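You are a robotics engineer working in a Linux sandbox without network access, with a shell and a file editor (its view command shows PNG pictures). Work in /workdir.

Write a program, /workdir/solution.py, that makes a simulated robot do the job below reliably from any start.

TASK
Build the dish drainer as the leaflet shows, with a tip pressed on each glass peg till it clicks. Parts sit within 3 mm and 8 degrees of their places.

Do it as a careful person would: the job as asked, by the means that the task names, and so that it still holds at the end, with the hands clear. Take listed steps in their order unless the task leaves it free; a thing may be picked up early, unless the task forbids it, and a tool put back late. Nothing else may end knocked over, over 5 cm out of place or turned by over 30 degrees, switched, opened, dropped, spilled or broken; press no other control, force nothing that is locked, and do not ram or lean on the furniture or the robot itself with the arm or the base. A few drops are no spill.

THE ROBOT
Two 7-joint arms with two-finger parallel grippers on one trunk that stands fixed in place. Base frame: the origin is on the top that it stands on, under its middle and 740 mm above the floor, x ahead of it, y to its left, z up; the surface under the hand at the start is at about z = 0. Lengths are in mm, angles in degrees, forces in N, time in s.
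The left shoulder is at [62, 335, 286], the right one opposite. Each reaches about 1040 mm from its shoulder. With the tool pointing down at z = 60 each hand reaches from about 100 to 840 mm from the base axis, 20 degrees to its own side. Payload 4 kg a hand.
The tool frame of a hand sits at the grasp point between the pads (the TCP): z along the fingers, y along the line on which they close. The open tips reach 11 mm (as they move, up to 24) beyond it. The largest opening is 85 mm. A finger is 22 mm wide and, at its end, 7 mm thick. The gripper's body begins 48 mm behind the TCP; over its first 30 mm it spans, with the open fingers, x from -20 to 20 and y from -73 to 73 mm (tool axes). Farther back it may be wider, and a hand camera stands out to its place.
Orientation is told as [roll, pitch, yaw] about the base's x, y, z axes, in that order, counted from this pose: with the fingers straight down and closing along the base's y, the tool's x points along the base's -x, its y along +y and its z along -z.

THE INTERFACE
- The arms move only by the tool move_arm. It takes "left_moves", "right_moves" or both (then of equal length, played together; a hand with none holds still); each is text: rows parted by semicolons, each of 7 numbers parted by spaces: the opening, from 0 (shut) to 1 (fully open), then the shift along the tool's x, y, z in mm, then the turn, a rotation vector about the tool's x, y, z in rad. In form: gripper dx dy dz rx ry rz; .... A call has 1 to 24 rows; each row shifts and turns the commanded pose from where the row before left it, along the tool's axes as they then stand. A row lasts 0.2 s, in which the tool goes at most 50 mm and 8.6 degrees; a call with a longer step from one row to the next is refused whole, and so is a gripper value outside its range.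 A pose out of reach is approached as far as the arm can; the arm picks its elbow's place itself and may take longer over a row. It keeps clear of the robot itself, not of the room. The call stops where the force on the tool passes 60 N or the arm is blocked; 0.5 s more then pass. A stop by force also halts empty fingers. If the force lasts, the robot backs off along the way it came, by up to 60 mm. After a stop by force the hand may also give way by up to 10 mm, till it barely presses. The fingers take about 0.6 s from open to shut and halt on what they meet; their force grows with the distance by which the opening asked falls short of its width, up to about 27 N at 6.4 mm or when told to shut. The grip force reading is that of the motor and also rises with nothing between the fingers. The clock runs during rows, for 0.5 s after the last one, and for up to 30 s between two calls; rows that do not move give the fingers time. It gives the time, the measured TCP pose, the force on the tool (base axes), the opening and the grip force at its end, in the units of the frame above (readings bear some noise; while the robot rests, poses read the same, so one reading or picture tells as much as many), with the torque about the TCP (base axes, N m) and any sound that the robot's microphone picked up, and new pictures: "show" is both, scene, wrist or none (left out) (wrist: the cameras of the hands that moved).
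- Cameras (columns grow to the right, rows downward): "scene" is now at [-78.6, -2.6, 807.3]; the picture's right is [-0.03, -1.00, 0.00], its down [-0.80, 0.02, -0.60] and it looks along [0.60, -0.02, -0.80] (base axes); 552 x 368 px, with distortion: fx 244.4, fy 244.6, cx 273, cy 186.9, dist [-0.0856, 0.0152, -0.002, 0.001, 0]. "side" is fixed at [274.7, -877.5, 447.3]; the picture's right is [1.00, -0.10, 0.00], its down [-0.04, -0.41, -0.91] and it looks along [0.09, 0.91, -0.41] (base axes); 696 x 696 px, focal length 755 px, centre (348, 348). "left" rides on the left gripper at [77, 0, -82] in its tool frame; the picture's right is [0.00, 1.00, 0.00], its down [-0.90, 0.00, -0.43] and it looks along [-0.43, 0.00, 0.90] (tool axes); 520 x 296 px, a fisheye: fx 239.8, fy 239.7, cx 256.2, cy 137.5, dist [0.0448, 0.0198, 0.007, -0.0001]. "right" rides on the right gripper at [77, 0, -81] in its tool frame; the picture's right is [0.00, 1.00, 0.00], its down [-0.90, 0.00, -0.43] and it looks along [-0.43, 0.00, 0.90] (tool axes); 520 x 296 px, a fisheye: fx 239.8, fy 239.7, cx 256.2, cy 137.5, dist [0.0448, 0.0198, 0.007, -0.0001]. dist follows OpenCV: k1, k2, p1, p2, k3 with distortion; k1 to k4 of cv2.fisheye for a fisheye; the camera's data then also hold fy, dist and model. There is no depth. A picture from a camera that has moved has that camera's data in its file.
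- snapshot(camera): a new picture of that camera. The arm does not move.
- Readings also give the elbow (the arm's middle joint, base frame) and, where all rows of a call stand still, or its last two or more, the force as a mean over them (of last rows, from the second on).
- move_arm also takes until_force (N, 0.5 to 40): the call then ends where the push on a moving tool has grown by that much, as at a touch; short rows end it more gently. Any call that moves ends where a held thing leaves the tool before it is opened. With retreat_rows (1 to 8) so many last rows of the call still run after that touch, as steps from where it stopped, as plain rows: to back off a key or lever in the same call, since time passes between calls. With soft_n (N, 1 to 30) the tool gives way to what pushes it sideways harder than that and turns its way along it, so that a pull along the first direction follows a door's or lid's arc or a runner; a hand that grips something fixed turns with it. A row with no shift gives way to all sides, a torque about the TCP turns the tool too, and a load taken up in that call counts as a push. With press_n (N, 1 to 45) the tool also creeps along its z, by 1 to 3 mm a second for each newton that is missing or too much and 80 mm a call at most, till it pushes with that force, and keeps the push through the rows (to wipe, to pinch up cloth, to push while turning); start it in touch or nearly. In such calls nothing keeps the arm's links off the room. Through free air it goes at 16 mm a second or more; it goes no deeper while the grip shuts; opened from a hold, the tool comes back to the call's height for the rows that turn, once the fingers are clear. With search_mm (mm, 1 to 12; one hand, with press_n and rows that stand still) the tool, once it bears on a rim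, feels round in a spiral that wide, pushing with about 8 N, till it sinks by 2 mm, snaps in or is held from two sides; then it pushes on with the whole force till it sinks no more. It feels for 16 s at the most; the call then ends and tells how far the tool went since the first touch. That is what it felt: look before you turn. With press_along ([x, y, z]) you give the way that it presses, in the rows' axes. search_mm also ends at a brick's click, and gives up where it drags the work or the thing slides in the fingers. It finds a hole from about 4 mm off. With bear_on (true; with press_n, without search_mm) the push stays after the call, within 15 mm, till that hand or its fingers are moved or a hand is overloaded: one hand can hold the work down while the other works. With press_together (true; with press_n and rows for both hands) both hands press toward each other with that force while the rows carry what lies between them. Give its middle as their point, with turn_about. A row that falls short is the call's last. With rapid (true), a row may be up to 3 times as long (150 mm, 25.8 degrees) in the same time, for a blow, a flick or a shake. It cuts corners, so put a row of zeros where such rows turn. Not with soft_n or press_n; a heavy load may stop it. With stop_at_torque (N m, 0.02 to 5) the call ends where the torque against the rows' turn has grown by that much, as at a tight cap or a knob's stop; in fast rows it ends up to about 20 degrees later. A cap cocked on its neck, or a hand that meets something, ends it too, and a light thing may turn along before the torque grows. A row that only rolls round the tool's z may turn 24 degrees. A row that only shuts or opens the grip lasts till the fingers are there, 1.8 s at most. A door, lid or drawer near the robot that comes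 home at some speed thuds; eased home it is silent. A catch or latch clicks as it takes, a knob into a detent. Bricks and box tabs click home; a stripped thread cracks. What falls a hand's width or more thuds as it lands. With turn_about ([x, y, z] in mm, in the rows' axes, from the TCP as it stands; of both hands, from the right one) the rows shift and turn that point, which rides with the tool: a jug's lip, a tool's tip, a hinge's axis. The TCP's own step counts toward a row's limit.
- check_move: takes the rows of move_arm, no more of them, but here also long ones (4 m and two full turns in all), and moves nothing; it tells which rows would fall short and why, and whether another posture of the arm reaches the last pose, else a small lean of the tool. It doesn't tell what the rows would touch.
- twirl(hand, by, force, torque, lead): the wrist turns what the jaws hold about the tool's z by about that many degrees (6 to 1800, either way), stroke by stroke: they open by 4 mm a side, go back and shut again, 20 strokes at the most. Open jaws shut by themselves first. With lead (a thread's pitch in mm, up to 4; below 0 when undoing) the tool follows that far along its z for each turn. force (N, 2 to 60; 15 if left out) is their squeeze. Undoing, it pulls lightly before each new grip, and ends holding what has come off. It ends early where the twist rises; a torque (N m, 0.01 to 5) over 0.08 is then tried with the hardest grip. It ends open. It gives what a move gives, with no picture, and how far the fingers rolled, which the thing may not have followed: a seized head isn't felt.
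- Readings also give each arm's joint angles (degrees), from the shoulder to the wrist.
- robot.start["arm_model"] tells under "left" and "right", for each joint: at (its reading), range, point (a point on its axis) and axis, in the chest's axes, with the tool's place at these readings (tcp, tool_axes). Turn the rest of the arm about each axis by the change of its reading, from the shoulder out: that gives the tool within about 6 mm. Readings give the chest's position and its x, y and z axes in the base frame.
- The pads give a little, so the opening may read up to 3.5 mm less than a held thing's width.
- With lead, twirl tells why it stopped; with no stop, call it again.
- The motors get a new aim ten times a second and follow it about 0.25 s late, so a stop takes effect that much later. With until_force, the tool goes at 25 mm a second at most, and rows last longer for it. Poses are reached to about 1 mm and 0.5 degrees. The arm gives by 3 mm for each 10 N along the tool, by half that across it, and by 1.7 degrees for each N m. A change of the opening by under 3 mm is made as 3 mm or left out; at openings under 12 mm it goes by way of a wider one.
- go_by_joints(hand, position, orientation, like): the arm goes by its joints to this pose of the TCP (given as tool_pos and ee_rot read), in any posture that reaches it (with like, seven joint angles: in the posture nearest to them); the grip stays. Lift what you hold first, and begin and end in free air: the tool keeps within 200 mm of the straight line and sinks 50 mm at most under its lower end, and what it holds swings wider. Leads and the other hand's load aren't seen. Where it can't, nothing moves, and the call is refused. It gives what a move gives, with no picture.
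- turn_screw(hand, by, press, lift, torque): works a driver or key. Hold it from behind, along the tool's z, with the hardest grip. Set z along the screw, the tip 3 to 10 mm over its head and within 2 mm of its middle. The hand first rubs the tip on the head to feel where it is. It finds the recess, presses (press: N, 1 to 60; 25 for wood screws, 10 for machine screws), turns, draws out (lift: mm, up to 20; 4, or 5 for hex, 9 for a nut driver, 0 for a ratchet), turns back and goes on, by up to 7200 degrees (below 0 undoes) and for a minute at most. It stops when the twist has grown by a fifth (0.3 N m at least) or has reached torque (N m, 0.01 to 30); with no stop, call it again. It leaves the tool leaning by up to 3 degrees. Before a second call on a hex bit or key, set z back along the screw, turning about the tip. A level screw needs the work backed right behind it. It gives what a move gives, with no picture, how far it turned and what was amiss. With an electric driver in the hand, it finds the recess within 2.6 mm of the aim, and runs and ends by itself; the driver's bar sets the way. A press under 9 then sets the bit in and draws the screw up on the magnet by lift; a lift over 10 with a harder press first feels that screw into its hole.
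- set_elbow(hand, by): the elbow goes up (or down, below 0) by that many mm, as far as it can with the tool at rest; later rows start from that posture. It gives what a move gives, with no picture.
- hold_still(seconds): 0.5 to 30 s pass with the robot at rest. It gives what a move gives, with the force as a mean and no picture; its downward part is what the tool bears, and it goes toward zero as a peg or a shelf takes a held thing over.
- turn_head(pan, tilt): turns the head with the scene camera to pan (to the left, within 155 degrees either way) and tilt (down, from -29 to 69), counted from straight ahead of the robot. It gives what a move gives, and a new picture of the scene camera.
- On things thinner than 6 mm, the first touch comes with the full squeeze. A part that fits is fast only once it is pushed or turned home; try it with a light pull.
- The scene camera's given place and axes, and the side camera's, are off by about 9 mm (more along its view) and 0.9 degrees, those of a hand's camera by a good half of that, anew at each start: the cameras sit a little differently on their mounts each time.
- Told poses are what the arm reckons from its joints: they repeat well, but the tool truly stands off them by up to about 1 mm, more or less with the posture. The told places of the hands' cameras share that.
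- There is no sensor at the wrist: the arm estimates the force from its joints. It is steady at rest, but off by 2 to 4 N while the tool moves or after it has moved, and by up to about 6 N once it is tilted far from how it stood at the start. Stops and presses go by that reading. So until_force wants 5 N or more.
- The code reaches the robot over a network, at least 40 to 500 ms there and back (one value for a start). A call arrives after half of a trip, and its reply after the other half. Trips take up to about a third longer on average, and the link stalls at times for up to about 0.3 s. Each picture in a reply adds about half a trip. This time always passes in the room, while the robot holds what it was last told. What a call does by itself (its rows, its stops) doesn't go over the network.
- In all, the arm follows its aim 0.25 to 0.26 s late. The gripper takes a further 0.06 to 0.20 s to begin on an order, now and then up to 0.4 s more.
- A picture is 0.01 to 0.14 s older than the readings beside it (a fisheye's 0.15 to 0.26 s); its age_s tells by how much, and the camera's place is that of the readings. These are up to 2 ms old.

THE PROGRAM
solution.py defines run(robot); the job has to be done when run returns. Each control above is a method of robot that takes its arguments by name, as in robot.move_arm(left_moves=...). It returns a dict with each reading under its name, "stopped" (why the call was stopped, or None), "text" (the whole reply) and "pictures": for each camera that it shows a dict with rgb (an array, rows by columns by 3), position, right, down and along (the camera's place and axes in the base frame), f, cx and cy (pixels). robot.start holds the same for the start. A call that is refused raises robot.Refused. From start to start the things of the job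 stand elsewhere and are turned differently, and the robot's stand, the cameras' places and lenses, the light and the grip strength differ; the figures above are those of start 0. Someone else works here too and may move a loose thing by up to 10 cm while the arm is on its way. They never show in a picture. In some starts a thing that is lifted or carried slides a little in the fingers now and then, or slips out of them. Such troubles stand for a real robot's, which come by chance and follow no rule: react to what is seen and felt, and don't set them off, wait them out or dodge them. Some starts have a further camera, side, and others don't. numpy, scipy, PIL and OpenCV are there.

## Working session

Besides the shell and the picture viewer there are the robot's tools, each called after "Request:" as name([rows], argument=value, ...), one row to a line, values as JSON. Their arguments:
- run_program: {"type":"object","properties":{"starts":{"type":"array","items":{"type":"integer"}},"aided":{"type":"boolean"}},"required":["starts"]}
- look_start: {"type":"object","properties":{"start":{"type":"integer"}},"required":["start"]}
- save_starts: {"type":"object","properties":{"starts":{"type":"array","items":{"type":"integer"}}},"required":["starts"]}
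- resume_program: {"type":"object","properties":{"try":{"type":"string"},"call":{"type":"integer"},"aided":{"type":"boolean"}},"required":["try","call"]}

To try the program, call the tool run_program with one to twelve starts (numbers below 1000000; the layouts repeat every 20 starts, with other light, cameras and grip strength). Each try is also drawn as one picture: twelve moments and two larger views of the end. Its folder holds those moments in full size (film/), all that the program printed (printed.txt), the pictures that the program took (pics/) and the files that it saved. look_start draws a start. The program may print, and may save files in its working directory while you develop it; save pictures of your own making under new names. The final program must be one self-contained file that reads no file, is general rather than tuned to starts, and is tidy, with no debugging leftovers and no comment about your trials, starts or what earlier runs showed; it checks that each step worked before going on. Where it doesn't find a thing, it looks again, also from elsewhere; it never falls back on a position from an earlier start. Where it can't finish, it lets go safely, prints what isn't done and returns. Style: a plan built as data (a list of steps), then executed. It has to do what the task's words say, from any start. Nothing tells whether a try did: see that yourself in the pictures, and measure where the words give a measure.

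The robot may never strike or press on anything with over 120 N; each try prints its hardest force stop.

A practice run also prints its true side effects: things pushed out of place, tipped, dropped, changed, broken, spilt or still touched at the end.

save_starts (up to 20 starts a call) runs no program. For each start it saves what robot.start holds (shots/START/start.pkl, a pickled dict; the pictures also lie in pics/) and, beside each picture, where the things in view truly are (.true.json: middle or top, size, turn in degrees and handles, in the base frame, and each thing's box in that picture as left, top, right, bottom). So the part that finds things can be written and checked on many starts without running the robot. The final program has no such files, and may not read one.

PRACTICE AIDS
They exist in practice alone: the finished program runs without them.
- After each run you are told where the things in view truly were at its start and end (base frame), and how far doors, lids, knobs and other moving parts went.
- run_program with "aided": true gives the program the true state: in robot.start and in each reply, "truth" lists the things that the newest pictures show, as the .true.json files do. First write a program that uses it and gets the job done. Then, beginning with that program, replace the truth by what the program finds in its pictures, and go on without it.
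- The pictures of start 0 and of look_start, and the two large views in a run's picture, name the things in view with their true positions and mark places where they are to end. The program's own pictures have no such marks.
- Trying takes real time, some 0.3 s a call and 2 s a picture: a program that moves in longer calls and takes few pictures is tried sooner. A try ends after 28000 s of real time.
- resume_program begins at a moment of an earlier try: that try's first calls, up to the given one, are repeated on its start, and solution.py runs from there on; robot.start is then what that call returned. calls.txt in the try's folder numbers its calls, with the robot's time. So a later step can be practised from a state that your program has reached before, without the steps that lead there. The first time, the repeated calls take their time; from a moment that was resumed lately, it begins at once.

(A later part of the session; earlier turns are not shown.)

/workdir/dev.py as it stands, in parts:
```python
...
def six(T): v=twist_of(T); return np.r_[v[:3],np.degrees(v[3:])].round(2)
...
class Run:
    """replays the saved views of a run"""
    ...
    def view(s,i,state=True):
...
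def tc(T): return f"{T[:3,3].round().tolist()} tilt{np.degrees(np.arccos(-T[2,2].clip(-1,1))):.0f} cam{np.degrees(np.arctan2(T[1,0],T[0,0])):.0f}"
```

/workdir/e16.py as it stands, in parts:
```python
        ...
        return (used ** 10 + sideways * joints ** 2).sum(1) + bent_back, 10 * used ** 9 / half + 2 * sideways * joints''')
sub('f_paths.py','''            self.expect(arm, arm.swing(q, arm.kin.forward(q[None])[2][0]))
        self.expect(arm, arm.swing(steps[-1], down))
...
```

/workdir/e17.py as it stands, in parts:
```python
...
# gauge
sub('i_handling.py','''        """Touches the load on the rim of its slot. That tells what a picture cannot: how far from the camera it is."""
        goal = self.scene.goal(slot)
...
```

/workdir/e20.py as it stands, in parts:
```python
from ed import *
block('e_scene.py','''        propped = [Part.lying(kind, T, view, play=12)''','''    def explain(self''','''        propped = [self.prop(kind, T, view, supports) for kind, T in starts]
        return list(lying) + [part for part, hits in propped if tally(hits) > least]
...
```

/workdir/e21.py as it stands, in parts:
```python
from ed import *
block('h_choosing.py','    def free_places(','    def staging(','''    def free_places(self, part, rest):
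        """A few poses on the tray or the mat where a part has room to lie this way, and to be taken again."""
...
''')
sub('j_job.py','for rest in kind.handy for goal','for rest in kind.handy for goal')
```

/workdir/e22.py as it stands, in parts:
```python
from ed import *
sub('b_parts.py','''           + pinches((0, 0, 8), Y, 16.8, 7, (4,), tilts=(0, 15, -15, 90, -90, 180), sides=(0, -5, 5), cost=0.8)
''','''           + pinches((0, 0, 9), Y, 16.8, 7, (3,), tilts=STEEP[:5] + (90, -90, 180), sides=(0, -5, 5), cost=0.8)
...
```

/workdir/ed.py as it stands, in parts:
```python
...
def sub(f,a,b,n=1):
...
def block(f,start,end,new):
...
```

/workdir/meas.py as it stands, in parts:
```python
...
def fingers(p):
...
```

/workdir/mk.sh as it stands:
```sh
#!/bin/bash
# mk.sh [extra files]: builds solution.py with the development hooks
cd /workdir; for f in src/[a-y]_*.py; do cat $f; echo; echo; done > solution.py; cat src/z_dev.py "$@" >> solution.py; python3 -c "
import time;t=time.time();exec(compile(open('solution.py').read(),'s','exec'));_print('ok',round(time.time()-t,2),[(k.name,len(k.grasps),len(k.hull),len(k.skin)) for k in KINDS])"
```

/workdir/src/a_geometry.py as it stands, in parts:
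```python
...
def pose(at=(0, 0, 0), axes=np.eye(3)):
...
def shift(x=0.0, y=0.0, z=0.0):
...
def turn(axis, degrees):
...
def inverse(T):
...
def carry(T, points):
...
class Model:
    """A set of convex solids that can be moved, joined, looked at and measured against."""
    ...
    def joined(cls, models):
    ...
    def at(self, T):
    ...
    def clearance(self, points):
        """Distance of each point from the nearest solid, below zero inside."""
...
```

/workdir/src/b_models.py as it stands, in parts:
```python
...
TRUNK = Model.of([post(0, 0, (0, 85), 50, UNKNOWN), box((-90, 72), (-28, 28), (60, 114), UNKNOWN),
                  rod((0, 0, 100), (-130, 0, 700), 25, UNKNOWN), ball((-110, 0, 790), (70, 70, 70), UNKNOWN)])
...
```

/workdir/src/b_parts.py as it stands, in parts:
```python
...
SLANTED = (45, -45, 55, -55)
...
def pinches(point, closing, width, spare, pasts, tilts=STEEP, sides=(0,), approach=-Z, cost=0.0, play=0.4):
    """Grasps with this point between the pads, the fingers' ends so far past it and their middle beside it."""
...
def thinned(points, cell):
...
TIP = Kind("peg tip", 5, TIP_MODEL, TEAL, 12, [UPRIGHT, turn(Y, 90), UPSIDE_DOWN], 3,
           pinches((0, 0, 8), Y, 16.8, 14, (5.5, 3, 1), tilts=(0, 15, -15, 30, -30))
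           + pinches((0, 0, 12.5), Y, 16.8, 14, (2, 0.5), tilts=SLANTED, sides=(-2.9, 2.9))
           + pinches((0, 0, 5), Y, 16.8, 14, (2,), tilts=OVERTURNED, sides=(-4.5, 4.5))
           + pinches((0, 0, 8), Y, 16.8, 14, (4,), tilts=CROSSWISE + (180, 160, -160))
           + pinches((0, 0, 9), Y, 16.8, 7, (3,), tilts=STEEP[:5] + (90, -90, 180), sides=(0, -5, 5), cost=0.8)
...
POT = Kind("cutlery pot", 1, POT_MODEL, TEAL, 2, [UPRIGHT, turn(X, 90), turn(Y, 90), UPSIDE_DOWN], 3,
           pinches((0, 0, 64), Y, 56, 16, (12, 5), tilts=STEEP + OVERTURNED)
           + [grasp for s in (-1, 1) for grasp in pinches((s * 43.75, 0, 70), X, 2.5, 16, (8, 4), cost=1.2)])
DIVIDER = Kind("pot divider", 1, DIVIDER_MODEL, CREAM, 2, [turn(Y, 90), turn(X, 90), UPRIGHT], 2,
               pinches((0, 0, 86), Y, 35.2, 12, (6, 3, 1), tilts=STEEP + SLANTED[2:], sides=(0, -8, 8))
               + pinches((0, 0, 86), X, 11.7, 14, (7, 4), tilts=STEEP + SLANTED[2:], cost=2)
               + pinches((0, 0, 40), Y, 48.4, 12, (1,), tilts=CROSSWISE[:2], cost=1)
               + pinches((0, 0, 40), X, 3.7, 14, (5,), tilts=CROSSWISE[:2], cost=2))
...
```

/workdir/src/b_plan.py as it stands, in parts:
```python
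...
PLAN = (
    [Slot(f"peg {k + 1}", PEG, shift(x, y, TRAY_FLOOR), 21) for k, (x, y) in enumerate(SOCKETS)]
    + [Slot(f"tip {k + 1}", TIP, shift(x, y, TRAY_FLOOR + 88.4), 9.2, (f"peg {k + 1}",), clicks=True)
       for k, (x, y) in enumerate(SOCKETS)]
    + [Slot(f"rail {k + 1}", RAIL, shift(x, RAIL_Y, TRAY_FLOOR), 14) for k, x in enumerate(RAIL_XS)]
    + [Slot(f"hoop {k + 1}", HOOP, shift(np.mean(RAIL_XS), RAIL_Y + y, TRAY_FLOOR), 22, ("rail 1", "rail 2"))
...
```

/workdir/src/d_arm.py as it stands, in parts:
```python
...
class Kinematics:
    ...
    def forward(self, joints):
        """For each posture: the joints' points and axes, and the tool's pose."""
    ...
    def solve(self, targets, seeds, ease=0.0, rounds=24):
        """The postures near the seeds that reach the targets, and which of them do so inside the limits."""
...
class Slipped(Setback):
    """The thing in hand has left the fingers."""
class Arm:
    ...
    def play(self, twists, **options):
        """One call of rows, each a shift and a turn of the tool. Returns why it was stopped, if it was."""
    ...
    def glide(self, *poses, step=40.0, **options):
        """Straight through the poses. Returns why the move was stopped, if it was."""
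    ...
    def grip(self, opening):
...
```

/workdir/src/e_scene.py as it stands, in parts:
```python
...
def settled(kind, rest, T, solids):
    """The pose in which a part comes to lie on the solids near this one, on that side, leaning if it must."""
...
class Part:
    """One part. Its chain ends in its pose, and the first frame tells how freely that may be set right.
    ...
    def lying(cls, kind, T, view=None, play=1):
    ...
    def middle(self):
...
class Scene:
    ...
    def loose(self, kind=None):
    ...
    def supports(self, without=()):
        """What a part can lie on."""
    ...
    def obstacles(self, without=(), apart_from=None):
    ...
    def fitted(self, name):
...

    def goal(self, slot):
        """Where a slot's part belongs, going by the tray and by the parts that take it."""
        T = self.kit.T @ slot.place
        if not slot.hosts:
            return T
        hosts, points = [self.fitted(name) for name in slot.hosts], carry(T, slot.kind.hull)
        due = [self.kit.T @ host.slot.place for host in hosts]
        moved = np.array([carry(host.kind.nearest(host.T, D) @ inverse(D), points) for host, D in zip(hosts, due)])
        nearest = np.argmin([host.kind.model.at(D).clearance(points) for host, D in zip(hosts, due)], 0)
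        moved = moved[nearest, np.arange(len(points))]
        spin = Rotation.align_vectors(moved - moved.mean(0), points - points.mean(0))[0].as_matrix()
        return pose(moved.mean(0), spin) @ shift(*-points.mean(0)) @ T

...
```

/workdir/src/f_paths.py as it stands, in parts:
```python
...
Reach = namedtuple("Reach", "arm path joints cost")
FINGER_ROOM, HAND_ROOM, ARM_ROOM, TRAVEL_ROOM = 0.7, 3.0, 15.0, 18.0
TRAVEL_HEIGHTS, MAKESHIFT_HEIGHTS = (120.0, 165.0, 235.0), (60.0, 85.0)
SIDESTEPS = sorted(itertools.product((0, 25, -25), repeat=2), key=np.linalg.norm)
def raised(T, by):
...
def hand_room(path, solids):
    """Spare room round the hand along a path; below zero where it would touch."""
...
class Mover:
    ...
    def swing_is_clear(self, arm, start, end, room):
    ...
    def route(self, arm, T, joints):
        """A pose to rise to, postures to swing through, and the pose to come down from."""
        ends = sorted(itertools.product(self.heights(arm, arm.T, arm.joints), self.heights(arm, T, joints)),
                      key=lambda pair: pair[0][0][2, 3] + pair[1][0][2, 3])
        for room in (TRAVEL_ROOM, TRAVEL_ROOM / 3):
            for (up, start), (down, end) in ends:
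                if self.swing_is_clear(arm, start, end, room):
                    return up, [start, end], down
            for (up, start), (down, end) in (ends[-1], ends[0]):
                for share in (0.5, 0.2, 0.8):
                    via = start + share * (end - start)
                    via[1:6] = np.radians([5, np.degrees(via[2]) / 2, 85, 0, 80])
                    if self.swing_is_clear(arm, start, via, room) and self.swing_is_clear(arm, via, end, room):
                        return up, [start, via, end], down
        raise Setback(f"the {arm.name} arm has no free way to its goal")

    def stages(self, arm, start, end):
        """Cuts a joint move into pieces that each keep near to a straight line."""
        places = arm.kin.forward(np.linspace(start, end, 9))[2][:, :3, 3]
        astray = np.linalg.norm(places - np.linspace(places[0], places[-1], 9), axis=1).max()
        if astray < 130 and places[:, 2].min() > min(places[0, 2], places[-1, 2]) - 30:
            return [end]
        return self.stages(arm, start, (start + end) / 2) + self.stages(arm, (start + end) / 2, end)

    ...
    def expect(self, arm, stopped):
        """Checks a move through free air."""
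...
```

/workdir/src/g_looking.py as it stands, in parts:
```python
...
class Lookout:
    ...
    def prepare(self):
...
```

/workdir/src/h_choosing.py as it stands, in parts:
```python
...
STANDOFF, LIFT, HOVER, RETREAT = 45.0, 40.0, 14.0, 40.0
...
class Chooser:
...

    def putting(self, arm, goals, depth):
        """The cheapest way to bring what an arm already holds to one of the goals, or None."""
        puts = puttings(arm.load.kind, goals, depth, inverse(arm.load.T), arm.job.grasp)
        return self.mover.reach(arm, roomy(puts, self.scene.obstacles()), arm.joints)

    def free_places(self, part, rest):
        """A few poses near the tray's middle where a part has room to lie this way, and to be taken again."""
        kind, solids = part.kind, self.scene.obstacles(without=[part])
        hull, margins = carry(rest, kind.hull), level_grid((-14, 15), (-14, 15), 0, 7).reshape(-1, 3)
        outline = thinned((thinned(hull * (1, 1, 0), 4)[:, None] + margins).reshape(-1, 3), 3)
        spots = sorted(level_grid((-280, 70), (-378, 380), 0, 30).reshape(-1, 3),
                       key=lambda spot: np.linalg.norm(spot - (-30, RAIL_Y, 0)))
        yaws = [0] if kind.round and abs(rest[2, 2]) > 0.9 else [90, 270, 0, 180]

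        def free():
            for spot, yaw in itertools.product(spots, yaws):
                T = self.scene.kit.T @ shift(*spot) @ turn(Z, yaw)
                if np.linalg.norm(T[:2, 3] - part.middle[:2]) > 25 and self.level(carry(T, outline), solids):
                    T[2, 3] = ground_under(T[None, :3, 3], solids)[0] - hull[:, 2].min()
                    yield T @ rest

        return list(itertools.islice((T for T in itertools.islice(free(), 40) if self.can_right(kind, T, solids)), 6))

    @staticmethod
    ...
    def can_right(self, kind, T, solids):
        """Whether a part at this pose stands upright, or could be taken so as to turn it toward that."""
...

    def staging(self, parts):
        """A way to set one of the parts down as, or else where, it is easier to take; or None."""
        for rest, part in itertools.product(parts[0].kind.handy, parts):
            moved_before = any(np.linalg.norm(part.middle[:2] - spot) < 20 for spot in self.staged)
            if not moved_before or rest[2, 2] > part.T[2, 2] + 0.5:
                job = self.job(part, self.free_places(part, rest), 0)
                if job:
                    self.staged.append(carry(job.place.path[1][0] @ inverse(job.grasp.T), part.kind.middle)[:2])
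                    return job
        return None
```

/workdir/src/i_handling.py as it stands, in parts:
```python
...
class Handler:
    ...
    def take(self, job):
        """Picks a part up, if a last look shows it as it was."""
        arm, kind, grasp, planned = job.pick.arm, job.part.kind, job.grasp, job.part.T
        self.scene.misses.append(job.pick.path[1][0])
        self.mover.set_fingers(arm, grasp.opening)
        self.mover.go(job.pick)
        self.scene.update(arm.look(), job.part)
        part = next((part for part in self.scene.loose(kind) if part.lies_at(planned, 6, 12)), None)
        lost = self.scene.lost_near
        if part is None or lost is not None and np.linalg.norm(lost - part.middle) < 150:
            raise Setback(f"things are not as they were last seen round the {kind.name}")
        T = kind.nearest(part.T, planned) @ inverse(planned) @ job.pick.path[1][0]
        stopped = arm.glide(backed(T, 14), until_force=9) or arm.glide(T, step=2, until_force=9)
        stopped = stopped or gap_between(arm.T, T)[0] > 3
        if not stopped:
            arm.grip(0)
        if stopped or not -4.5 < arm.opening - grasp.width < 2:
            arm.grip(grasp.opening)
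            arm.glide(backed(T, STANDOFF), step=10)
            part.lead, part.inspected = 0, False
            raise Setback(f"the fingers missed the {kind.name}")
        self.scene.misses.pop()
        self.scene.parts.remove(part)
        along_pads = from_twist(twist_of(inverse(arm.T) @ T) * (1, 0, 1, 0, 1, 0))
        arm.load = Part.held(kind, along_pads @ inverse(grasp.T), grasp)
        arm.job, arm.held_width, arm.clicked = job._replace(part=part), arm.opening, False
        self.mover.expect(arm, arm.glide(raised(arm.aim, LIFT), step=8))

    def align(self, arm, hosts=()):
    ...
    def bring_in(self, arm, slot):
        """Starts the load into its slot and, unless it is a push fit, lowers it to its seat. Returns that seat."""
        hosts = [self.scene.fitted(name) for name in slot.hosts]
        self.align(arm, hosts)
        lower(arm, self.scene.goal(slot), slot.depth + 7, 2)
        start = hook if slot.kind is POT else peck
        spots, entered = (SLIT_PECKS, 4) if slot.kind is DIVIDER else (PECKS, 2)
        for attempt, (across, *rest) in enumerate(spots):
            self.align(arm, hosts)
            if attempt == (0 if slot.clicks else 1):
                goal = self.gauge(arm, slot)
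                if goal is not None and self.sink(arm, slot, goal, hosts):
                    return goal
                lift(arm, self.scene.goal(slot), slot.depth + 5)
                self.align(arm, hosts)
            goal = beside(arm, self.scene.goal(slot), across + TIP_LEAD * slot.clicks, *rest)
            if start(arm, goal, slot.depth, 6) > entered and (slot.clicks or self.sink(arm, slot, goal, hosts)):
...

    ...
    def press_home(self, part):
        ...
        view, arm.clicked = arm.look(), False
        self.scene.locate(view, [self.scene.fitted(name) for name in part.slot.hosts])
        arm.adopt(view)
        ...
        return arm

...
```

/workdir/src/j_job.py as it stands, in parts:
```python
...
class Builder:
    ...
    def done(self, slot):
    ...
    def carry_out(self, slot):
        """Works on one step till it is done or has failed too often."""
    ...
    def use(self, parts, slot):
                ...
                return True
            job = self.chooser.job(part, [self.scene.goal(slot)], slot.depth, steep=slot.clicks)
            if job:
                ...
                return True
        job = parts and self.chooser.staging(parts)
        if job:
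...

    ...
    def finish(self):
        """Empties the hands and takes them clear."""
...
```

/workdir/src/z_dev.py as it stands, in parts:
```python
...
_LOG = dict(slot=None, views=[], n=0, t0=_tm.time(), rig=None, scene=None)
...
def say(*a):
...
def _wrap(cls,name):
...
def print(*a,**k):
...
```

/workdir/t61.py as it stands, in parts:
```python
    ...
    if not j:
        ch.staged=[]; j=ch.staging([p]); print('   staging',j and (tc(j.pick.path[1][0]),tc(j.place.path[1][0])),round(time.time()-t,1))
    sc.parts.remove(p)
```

```bash
cd /workdir && export OMP_NUM_THREADS=1 OPENBLAS_NUM_THREADS=1 && sed -n 84,103p src/b_models.py && cat > e1.py <<'EOF'
from ed import *
# grasps for a flat divider
sub('b_parts.py','''               + pinches((0, 0, 86), X, 11.7,''','''               + pinches((0, 0, 88.5), Y, 35.2, 12, (1,), tilts=SLANTED + (35, -35), sides=(-5.5, 5.5))
               + pinches((0, 0, 86), X, 11.7,''')
# hosts that are gone
sub('e_scene.py','''        T = self.kit.T @ slot.place
        if not slot.hosts:
            return T
        hosts, points = [self.fitted(name) for name in slot.hosts], carry(T, slot.kind.hull)
''','''        T, hosts = self.kit.T @ slot.place, self.hosts(slot)
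        if not hosts:
            return T
        points = carry(T, slot.kind.hull)
''')
sub('e_scene.py','''    def goal(self, slot):
''','''    def hosts(self, slot):
        """The fitted parts that take a slot's part."""
        return [part for part in map(self.fitted, slot.hosts) if part]

    def goal(self, slot):
''')
sub('i_handling.py','''hosts = [self.scene.fitted(name) for name in slot.hosts]''','''hosts = self.scene.hosts(slot)''')
sub('i_handling.py','''[self.scene.fitted(name) for name in part.slot.hosts]''','''self.scene.hosts(part.slot)''')
# lifting
sub('i_handling.py','''        self.mover.expect(arm, arm.glide(raised(arm.aim, LIFT), step=8))
''','''        lifted = raised(arm.aim, LIFT) if part.standing else self.lifted_clear(arm)
        self.mover.expect(arm, arm.glide(lifted, step=8))

    def lifted_clear(self, arm):
        """Where to lift a part that lay about: up and, if it could catch on a standing part, away from that."""
        standing = Model.joined([TRUNK] + [part.kind.model.at(part.T) for part in self.scene.parts if part.standing])
        points, solids = carry(arm.T @ arm.load.T, thinned(arm.load.kind.hull, 4)), self.scene.obstacles()

        def room(step):
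            if any(step) and hand_room([(T, arm.opening) for T in (raised(arm.aim, 3), lifted(step))], solids) < 0:
                return -np.inf
            way = [(*np.multiply(step, min(z / LIFT, 1)), z) for z in range(15, 120, 6)]
            return min(standing.clearance(np.vstack([points + offset for offset in way])).min(), 4)

        def lifted(step):
            return shift(*step, LIFT) @ arm.aim

        return lifted(max(np.multiply(SIDESTEPS, 0.4), key=room))
''')
# round the pot
sub('f_paths.py','''                    return up, [start, end], down
''','''                    return up, [start, *self.detour(arm, start, end, room), end], down
''')
sub('f_paths.py','''    def stages(self, arm, start, end):''','''    def detour(self, arm, start, end, room):
        """A posture to swing by, if a tip would else be carried over the pot, which is too deep for the fingers."""
        pots = self.scene.loose(POT)
        if not (pots and arm.load and arm.load.kind is TIP):
            return []

        def berths(*postures):
            way = np.vstack([np.linspace(a, b, 25) for a, b in zip(postures, postures[1:])])
            return np.linalg.norm(arm.kin.forward(way)[2][:, :2, 3] - pots[0].middle[:2], axis=1)

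        direct = berths(start, end)
        least = min(POT_BERTH, direct[0] - 10, direct[-1] - 10)
        if direct.min() > least:
            return []
        seed = np.linspace(start, end, 25)[direct.argmin()]
        T = arm.kin.forward(seed[None])[2][0]
        aims = np.array([pose((*pots[0].middle[:2] + radius * turn(Z, yaw)[:2, 0], T[2, 3]), T[:3, :3])
                         for radius in (130, 180) for yaw in range(0, 360, 20)])
        vias, reached = arm.kin.solve(aims, np.tile(seed, (len(aims), 1)), rounds=12)
        for via in sorted(vias[reached], key=lambda via: np.linalg.norm(via - start) + np.linalg.norm(end - via)):
            if berths(start, via, end).min() > least and all(
                    self.swing_is_clear(arm, *leg, room) for leg in ((start, via), (via, end))):
                return [via]
        return []

    def stages(self, arm, start, end):''')
sub('f_paths.py','''TRAVEL_ROOM = 0.7, 3.0, 15.0, 18.0
''','''TRAVEL_ROOM, POT_BERTH = 0.7, 3.0, 15.0, 18.0, 100.0
''')
# staging toward places that allow the fit
sub('h_choosing.py','''    def putting(self, arm, goals, depth):''','''    def fitting(self, part, slot):
        return self.job(part, [self.scene.goal(slot)], slot.depth, steep=slot.clicks)

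    def putting(self, arm, goals, depth):''')
block('h_choosing.py','''    def free_places(''','''        kind, solids =''','''    def free_places(self, part, rest, slot=None):
        """A few poses near the tray's middle where a part has room to lie this way, and to be taken again;
        given a slot, to be taken straight to that."""
''')
sub('h_choosing.py','''        return list(itertools.islice((T for T in itertools.islice(free(), 40) if self.can_right(kind, T, solids)), 6))
''','''        def handy(T):
            return self.fitting(Part.lying(kind, T), slot) if slot else self.can_right(kind, T, solids)

        return list(itertools.islice(filter(handy, itertools.islice(free(), 80 if slot else 40)), 6))
''')
block('h_choosing.py','''    def staging(''',None,'''    def staging(self, parts, slot):
        """A way to set one of the parts down as, or else where, it is easier to take to a slot; or None."""
        for rest, part in itertools.product(slot.kind.handy, parts):
            moved_before = any(np.linalg.norm(part.middle[:2] - spot) < 20 for spot in self.staged)
            if moved_before and rest[2, 2] < part.T[2, 2] + 0.5:
                continue
            for onward in [slot] * (rest[2, 2] < 0.9 and not slot.clicks) + [None]:
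                job = self.job(part, self.free_places(part, rest, onward), 0)
                if job:
                    self.staged.append(carry(job.place.path[1][0] @ inverse(job.grasp.T), part.kind.middle)[:2])
                    return job
        return None
''')
sub('j_job.py','''self.chooser.job(part, [self.scene.goal(slot)], slot.depth, steep=slot.clicks)''','''self.chooser.fitting(part, slot)''')
sub('j_job.py','''        job = parts and self.chooser.staging(parts)''','''        job = self.chooser.staging(parts, slot)''')
EOF
PYTHONPATH=. python3 e1.py && sed -i 's/\[slot\] \* (rest\[2, 2\] < 0.9 and not slot.clicks) + \[None\]/(None,) if rest[2, 2] > 0.9 or slot.clicks else (slot, None)/' src/h_choosing.py && sed -i 's/ch.staging(\[p\])/ch.staging([p],slot)/' t61.py && python3 t61.py && python3 t62.py | tail -10 | cut -c1-75
```

```text
HOOP_BAR = 92
SLEEVE = Model.of([rod((-31.5, 0, 0), (31.5, 0, 0), 6, TEAL)])
HOOP_WIRE = [(50, 0, 0), (50, 0, 80), (46.5, 0, 88.5), (38, 0, HOOP_BAR), (31.5, 0, HOOP_BAR)]
HOOP_SIDE = Model.of([rod(start, end, 2.3, STEEL) for start, end in zip(HOOP_WIRE, HOOP_WIRE[1:])])
PEG_MODEL = Model.of([post(0, 0, (0, 88.4), 5.85, BAMBOO), post(0, 0, (88.4, 97.6), 3.9, BAMBOO)])
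TIP_MODEL = Model.of([post(0, 0, (0, 15), 8.4, TEAL), ball((0, 0, 15), (8.39, 8.39, 5.3), TEAL),
                      mouth((0, 0, 0), -Z, 4.2, (8, 25, 25))])
RAIL_MODEL = Model.of([box((-12.1, 12.1), (-106, 106), (0, 22), BAMBOO)]
                      + [mouth((0, y, 22), Z, 2.45, HOLE) for y in HOOP_HOLES]
                      + [mouth((0, s * PIN_SPAN, z), n, 3.9, HOLE) for s in (-1, 1) for z, n in ((22, Z), (0, -Z))])
HOOP_MODEL = Model.joined([SLEEVE.at(shift(z=HOOP_BAR)), HOOP_SIDE, HOOP_SIDE.at(turn(Z, 180))])
POT_MODEL = Model.of(fence(0, 0, 45, 28, 2.5, (0, 77.6), TEAL, 6)
                     + fence(0, 0, 42.5, 25.5, 0.2, (4, 77.4), DEEP_TEAL, 3.5)
                     + [box((-42.5, 42.5), (-25.5, 25.5), zs, colour)
                        for zs, colour in (((0, 1), TEAL), ((1, 4), np.multiply(DEEP_TEAL, 0.7)))]
                     + [box((s * 2.65, s * 4.75), (t * 25.5, t * 21.1), zs, colour) for s in (-1, 1) for t in (-1, 1)
                        for zs, colour in (((4, 75.9), DEEP_TEAL), ((75.9, 76), TEAL))])
DIVIDER_MODEL = Model.of([box((-5.85, 5.85), (-17.6, 17.6), (76, 94), CREAM),
                          box((-1.85, 1.85), (-24.2, 24.2), (0, 76), CREAM)])
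20 37
divider[186.0, 83.0, 11.6] tilt79 yaw-0 dinf L0.00 top dir [1.  0.  0.2] None 0.2
   staging ('[175.0, 83.0, 30.0] tilt11 cam-180', '[166.0, 60.0, 26.0] tilt0 cam90') 5.6
divider[186.0, 83.0, 4.8] tilt87 yaw-270 dinf L0.00 top dir [0.  1.  0.1] None 0.1
   staging None 19.7
divider[186.0, 83.0, 10.7] tilt95 yaw-180 dinf L0.00 top dir [-1.  -0.  -0.1] None 0.0
   staging ('[191.0, 83.0, 31.0] tilt5 cam-180', '[286.0, 225.0, 37.0] tilt0 cam90') 5.4
divider[186.0, 83.0, 4.8] tilt87 yaw-90 dinf L0.00 top dir [ 0.  -1.   0.1] None 0.1
   staging None 19.6
divider[190.0, 130.0, 11.6] tilt79 yaw45 dinf L0.00 top dir [0.7 0.7 0.2] (29, 'left', np.float64(2.4), 35.2, '[227.0, 167.0, 39.0] tilt44 cam45', '[338.0, -101.0, 128.0] tilt35 cam0') 1.5
divider[200.0, -200.0, 11.7] tilt79 yaw20 dinf L0.00 top dir [0.9 0.3 0.2] (66, 'left', np.float64(3.1), 35.2, '[242.0, -185.0, 42.0] tilt24 cam-160', '[334.0, -101.0, 122.0] tilt55 cam-180') 0.6
divider[380.0, -300.0, 28.3] tilt72 yaw-160 dinf L0.00 top dir [-0.9 -0.3  0.3] (65, 'left', np.float64(3.0), 35.2, '[332.0, -317.0, 60.0] tilt17 cam20', '[341.0, -101.0, 131.0] tilt55 cam-180') 2.7
divider[166.0, 60.0, 4.8] tilt87 yaw-270 dinf L0.00 False {'w35.2 tilt-30':
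divider[166.0, 60.0, 4.8] tilt87 yaw-90 dinf L0.00 True {'w35.2 tilt-30': '
divider[140.0, 83.0, 4.8] tilt87 yaw-90 dinf L0.00 False {'w35.2 tilt-30': 
divider[140.0, 83.0, 4.8] tilt87 yaw-270 dinf L0.00 False {'w35.2 tilt-30':
divider[356.0, -300.0, 25.5] tilt100 yaw90 dinf L0.00 False {'w35.2 tilt-45
divider[356.0, -300.0, 28.8] tilt73 yaw-90 dinf L0.00 True {'w35.2 tilt-15'
divider[300.0, 300.0, 15.7] tilt87 yaw-270 dinf L0.00 True {'w35.2 tilt-30'
divider[300.0, 300.0, 15.7] tilt87 yaw-90 dinf L0.00 False {'w35.2 tilt-30'
divider[300.0, 300.0, 15.7] tilt87 yaw-0 dinf L0.00 False {'w35.2 tilt-30':
divider[300.0, 300.0, 15.7] tilt87 yaw-180 dinf L0.00 False {'w35.2 tilt-30
```

```bash
cd /workdir && export OMP_NUM_THREADS=1 OPENBLAS_NUM_THREADS=1 && cat > t63.py <<'EOF'
from dev import *
rng=np.random.default_rng(int(sys.argv[1]))
for run in sys.argv[2:]:
    R=Run(run); v=R.view(R.n-1); sc=R.scene; mv=R.mover; ch=Chooser(R.rig,sc,mv)
    for a in R.rig.arms: a.steady=a.told
    d=sc.fitted('divider'); sc.parts.remove(d); slot=PLAN[-1]; print(run,six(sc.kit.T)[:2])
    for k in range(6):
        xy=rng.uniform((-110,-300),(10,-210)); yaw=rng.uniform(0,360)
        T=settled(DIVIDER,DIVIDER.rests[0],sc.kit.T@shift(*xy,10)@turn(Z,yaw)@DIVIDER.rests[0],sc.supports()); p=Part.lying(DIVIDER,T); sc.parts.append(p); t=time.time()
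        j=ch.fitting(p,slot); out='direct '+tc(j.place.path[1][0]) if j else ''
        if not j:
            ch.staged=[]; j=ch.staging([p],slot); out='NONE'
            if j:
                G=j.place.path[1][0]@inverse(j.grasp.T); sc.parts.remove(p); ok=0
                for m in range(4):
                    q=Part.lying(DIVIDER,shift(*rng.normal(0,2,2))@G@turn(X,rng.normal(0,2))); ok+=bool(ch.fitting(q,slot))
                sc.parts.append(p); out=f'staged w{j.grasp.width} {G[:3,3].round()} top{G[:3,2].round(1)} then {ok}/4'
        print('  ',xy.round(),round(yaw),f'z{p.middle[2]:.0f}',out,round(time.time()-t,1),flush=True)
        sc.parts.remove(p)
EOF
(python3 t63.py 1 021_start200 022_start307 > o1.txt &) ; python3 t63.py 2 022_start312 022_start318 > o2.txt; sleep 5; cat o1.txt o2.txt
```

```text
021_start200 [385.86  10.22]
   [ -49. -214.] 52 z16 staged w48.4 [286. 185.  17.] top[ 0.  1. -0.] then 4/4 10.1
   [ -56. -288.] 145 z25 staged w48.4 [166. 130.   6.] top[-0. -1.  0.] then 4/4 10.6
   [ -96. -244.] 280 z16 direct [372.0, -102.0, 129.0] tilt35 cam-1 0.8
   [ -36. -217.] 14 z16 direct [334.0, -101.0, 122.0] tilt55 cam-180 0.4
   [ -47. -259.] 22 z16 direct [374.0, -102.0, 125.0] tilt45 cam179 0.8
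   [ -33. -223.] 213 z16 staged w48.4 [166. 100.   6.] top[-0. -1.  0.] then 4/4 11.4
022_start307 [336.38  59.94]
   [-100. -223.] 310 z15 direct [327.0, -52.0, 124.0] tilt45 cam-180 1.0
   [  -5. -258.] 99 z15 staged w48.4 [236. 235.  16.] top[ 0.  1. -0.] then 4/4 9.5
   [ -59. -247.] 9 z15 direct [288.0, -52.0, 124.0] tilt45 cam0 0.8
   [ -29. -217.] 298 z15 direct [291.0, -52.0, 127.0] tilt35 cam-180 0.8
022_start312 [ 386.26 -139.73]
   [ -79. -273.] 293 z15 direct [377.0, -252.0, 121.0] tilt55 cam-1 0.3
   [ -99. -246.] 262 z15 direct [374.0, -251.0, 128.0] tilt35 cam-1 0.7
   [ -87. -295.] 99 z15 staged w35.2 [239.  82.  17.] top[ 1.  0. -0.] then 4/4 8.1
   [ -49. -220.] 279 z15 direct [374.0, -251.0, 128.0] tilt35 cam-1 0.5
   [ -72. -217.] 170 z15 staged w48.4 [239.  82.  17.] top[ 1.  0. -0.] then 4/4 6.9
   [ -57. -220.] 221 z15 staged w48.4 [239.  82.  17.] top[ 1.  0. -0.] then 4/4 8.8
022_start318 [386.19 259.51]
   [ -64. -212.] 213 z16 direct [374.0, 148.0, 125.0] tilt44 cam180 0.9
   [ -18. -263.] 71 z16 NONE 14.4
   [ -89. -284.] 217 z16 direct [374.0, 148.0, 125.0] tilt44 cam180 0.9
   [ -96. -298.] 300 z16 direct [334.0, 148.0, 121.0] tilt56 cam-0 0.4
   [ -98. -259.] 176 z16 direct [334.0, 148.0, 121.0] tilt56 cam180 0.3
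   [ -36. -255.] 337 z16 direct [336.0, 148.0, 125.0] tilt46 cam-0 1.1
```

```bash
cd /workdir && ls -la exp/ && head -50 exp/drop*.py | cut -c1-220
```

```text
total 68
drwxr-xr-x  2 agent agent 4096 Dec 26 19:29 .
drwxr-xr-x 10 agent agent 4096 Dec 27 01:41 ..
-rw-r--r--  1 agent agent 1135 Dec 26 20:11 div.py
-rw-r--r--  1 agent agent 1275 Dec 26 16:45 drop.py
-rw-r--r--  1 agent agent  651 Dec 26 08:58 e1.py
-rw-r--r--  1 agent agent 2019 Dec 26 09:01 e2.py
-rw-r--r--  1 agent agent 1571 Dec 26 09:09 e3.py
-rw-r--r--  1 agent agent 2437 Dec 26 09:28 e4.py
-rw-r--r--  1 agent agent  206 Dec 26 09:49 e5.py
-rw-r--r--  1 agent agent 1173 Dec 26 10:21 e6.py
-rw-r--r--  1 agent agent  998 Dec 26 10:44 e7.py
-rw-r--r--  1 agent agent  427 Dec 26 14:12 e8.py
-rw-r--r--  1 agent agent 1126 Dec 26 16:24 e9.py
-rw-r--r--  1 agent agent 2229 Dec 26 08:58 lib0.py
-rw-r--r--  1 agent agent 1353 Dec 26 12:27 noise.py
-rw-r--r--  1 agent agent  230 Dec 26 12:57 part1.py
-rw-r--r--  1 agent agent 1286 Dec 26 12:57 res.py

# ---- drop test
_rng=np.random.default_rng(_START); _dropped=set(); _LOG['limit']=3600
_KEEP=globals().get('_KEEP',('peg','rail','hoop','pot','divider'))
_und=Builder.undone
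Builder.undone=lambda s:[x for x in _und(s) if x.name.split()[0] in _KEEP]
@_wrap(Builder,'carry_out')
def _(old,s,slot): _LOG['step']=slot; return old(s,slot)
@_wrap(Handler,'take')
def _(old,s,job):
    old(s,job); slot=_LOG['step']; a=job.pick.arm
    if slot.name in _dropped or slot.kind is RAIL or not (job.part.standing or slot.kind in (POT,TIP)): return
    _dropped.add(slot.name)
    if _rng.random()<0.45:
        up=raised(a.aim,55); to=(job.place.path[1][0]-up)[:3,3]*(1,1,0)
        a.glide(up,shift(*to*_rng.uniform(0.1,0.8))@up)
    say('DROP',slot.name,(a.T@a.load.T)[:3,3].round())
    a.grip(a.opening+8); a.play(np.zeros((6,6))); a.glide(raised(a.aim,25)); a.grip(0)
    raise Slipped('dropped')
@_wrap(Scene,'update')
def _(old,s,view,*a,**k):
    r=old(s,view,*a,**k)
    tr=[f"{t['name'].split()[-1]}{[int(x) for x in t['centre']]}t{t['tilt']}" for t in s.rig.reading.get('truth') or [] if t['name'] in ('glass peg','plate hoop','pot divider','cutlery pot') and t['tilt']>8]
    if tr!=_LOG.get('tr') and tr: say('    truth',*tr)
    _LOG['tr']=tr or _LOG.get('tr'); return r
```

```bash
cd /workdir && cat exp/res.py && cat > exp/flat.py <<'EOF'

# ---- flat divider test
_rng=np.random.default_rng(_START); _D=dict(n=0); _LOG['limit']=900
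@_wrap(Handler,'take')
def _(old,s,job):
    old(s,job); a=job.pick.arm
    if job.part.kind is not DIVIDER or not job.part.standing or job.part.slot or _D.get('done'): return
    _D['done']=True
    up=raised(a.aim,45); to=(job.place.path[1][0]-up)[:3,3]*(1,1,0)
    a.glide(up,shift(*to*_rng.uniform(0.25,0.6)+(_rng.uniform(-40,10),0,0))@up)
    say('DROP',(a.T@a.load.T)[:3,3].round())
    a.grip(a.opening+8); a.play(np.zeros((6,6))); a.glide(raised(a.aim,25)); a.grip(0)
    raise Slipped('dropped')
@_wrap(Scene,'update')
def _(old,s,view,*a,**k):
    r=old(s,view,*a,**k)
    tr=[f"{t['name'].split()[-1]}{[int(x) for x in t['centre']]}t{t['tilt']}" for t in s.rig.reading.get('truth') or [] if t['name'] in ('pot divider',) and t['tilt']>8]
    if tr!=_LOG.get('tr') and tr: say('    truth',*tr)
    _LOG['tr']=tr or _LOG.get('tr'); return r
def _run(robot):
    b=Builder(robot); b.lookout.search=lambda *a,_s=b.lookout.search,**k:_s(*a,**dict(k,limit=8 if b.scene.lost_near is not None else 0 if b.scene.loose(POT) else 3)); b.lookout.prepare()
    SL={s.name:s for s in PLAN}; b.scene.lost_near=None; b.carry_out(SL['pot']); b.carry_out(SL['divider']); print('RESULT',b.done(SL['divider']))
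    b.finish()
EOF
./mk.sh exp/flat.py
```

```text
def restore(robot,run,i):
    import pickle,glob
    base='/workdir/runs/'+run; now=robot.start; first=pickle.load(open(base+'/start.pkl','rb'))
    robot.start=dict(first,**now); rig=Rig(robot); sc=Scene(rig); d=pickle.load(open(f'{base}/views/{i}.pkl','rb'))
    KN={k.name:k for k in KINDS}
    def part(p):
        ch=[]
        for T,E,sp in p['chain']: f=Frame(E); f.T=T; f.spread=sp; ch.append(f)
        q=Part(KN[p['kind']],ch,p['seen'],p['standing']); q.slot=p['slot'] and next(x for x in PLAN if x.name==p['slot']); q.home=p.get('home',True); q.lead=p.get('lead',q.lead); q.inspected=p.get('inspected',False); q.fast=p.get('fast',True); return q
    mounts=d.get('mounts')
    if not mounts:
        mounts={}
        for k in range(8,len(glob.glob(base+'/views/*'))): e=pickle.load(open(f'{base}/views/{k}.pkl','rb')); mounts[e['cam']]=e['mount']
    for a in rig.arms:
        a.error=d['error'][a.name]; a.mount=Frame(mounts[a.name])
        if a.name==d['cam']:
            arm=a
            if d['load']: a.load=part(d['load']); a.job=Job(None,Grasp(*d['grasp']),None,None,0); a.held_width=d.get('held') or a.opening; a.asked=0
    sc.kit=Frame(d['kit']); sc.parts=[part(p) for p in d['parts']]; sc.clutter=d['clutter']
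    return rig,sc,arm
SL={s.name:s for s in PLAN}Traceback (most recent call last):
  File "<string>", line 2, in <module>
    import time;t=time.time();exec(compile(open('solution.py').read(),'s','exec'));_print('ok',round(time.time()-t,2),[(k.name,len(k.grasps),len(k.hull),len(k.skin)) for k in KINDS])
                              ~~~~^^^^^^^^^^^^^^^^^^^^^^^^^^^^^^^^^^^^^^^^^^^^^^^^
  File "s", line 2433, in <module>
  File "numpy/random/_generator.pyx", line 5082, in numpy.random._generator.default_rng
  File "numpy/random/_pcg64.pyx", line 123, in numpy.random._pcg64.PCG64.__init__
  File "numpy/random/bit_generator.pyx", line 535, in numpy.random.bit_generator.BitGenerator.__init__
  File "numpy/random/bit_generator.pyx", line 315, in numpy.random.bit_generator.SeedSequence.__init__
  File "numpy/random/bit_generator.pyx", line 389, in numpy.random.bit_generator.SeedSequence.get_assembled_entropy
  File "numpy/random/bit_generator.pyx", line 140, in numpy.random.bit_generator._coerce_to_uint32_array
  File "numpy/random/bit_generator.pyx", line 70, in numpy.random.bit_generator._int_to_uint32_array
ValueError: expected non-negative integer
```

```bash
cd /workdir && sed -i 's/default_rng(_START)/default_rng(abs(_START))/' exp/flat.py && ./mk.sh exp/flat.py
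```

```text
ok 0.75 [('glass peg', 25, 120, 8), ('peg tip', 78, 68, 10), ('bamboo rail', 135, 304, 88), ('plate hoop', 138, 360, 40), ('cutlery pot', 42, 1404, 70), ('pot divider', 115, 156, 23)]
```

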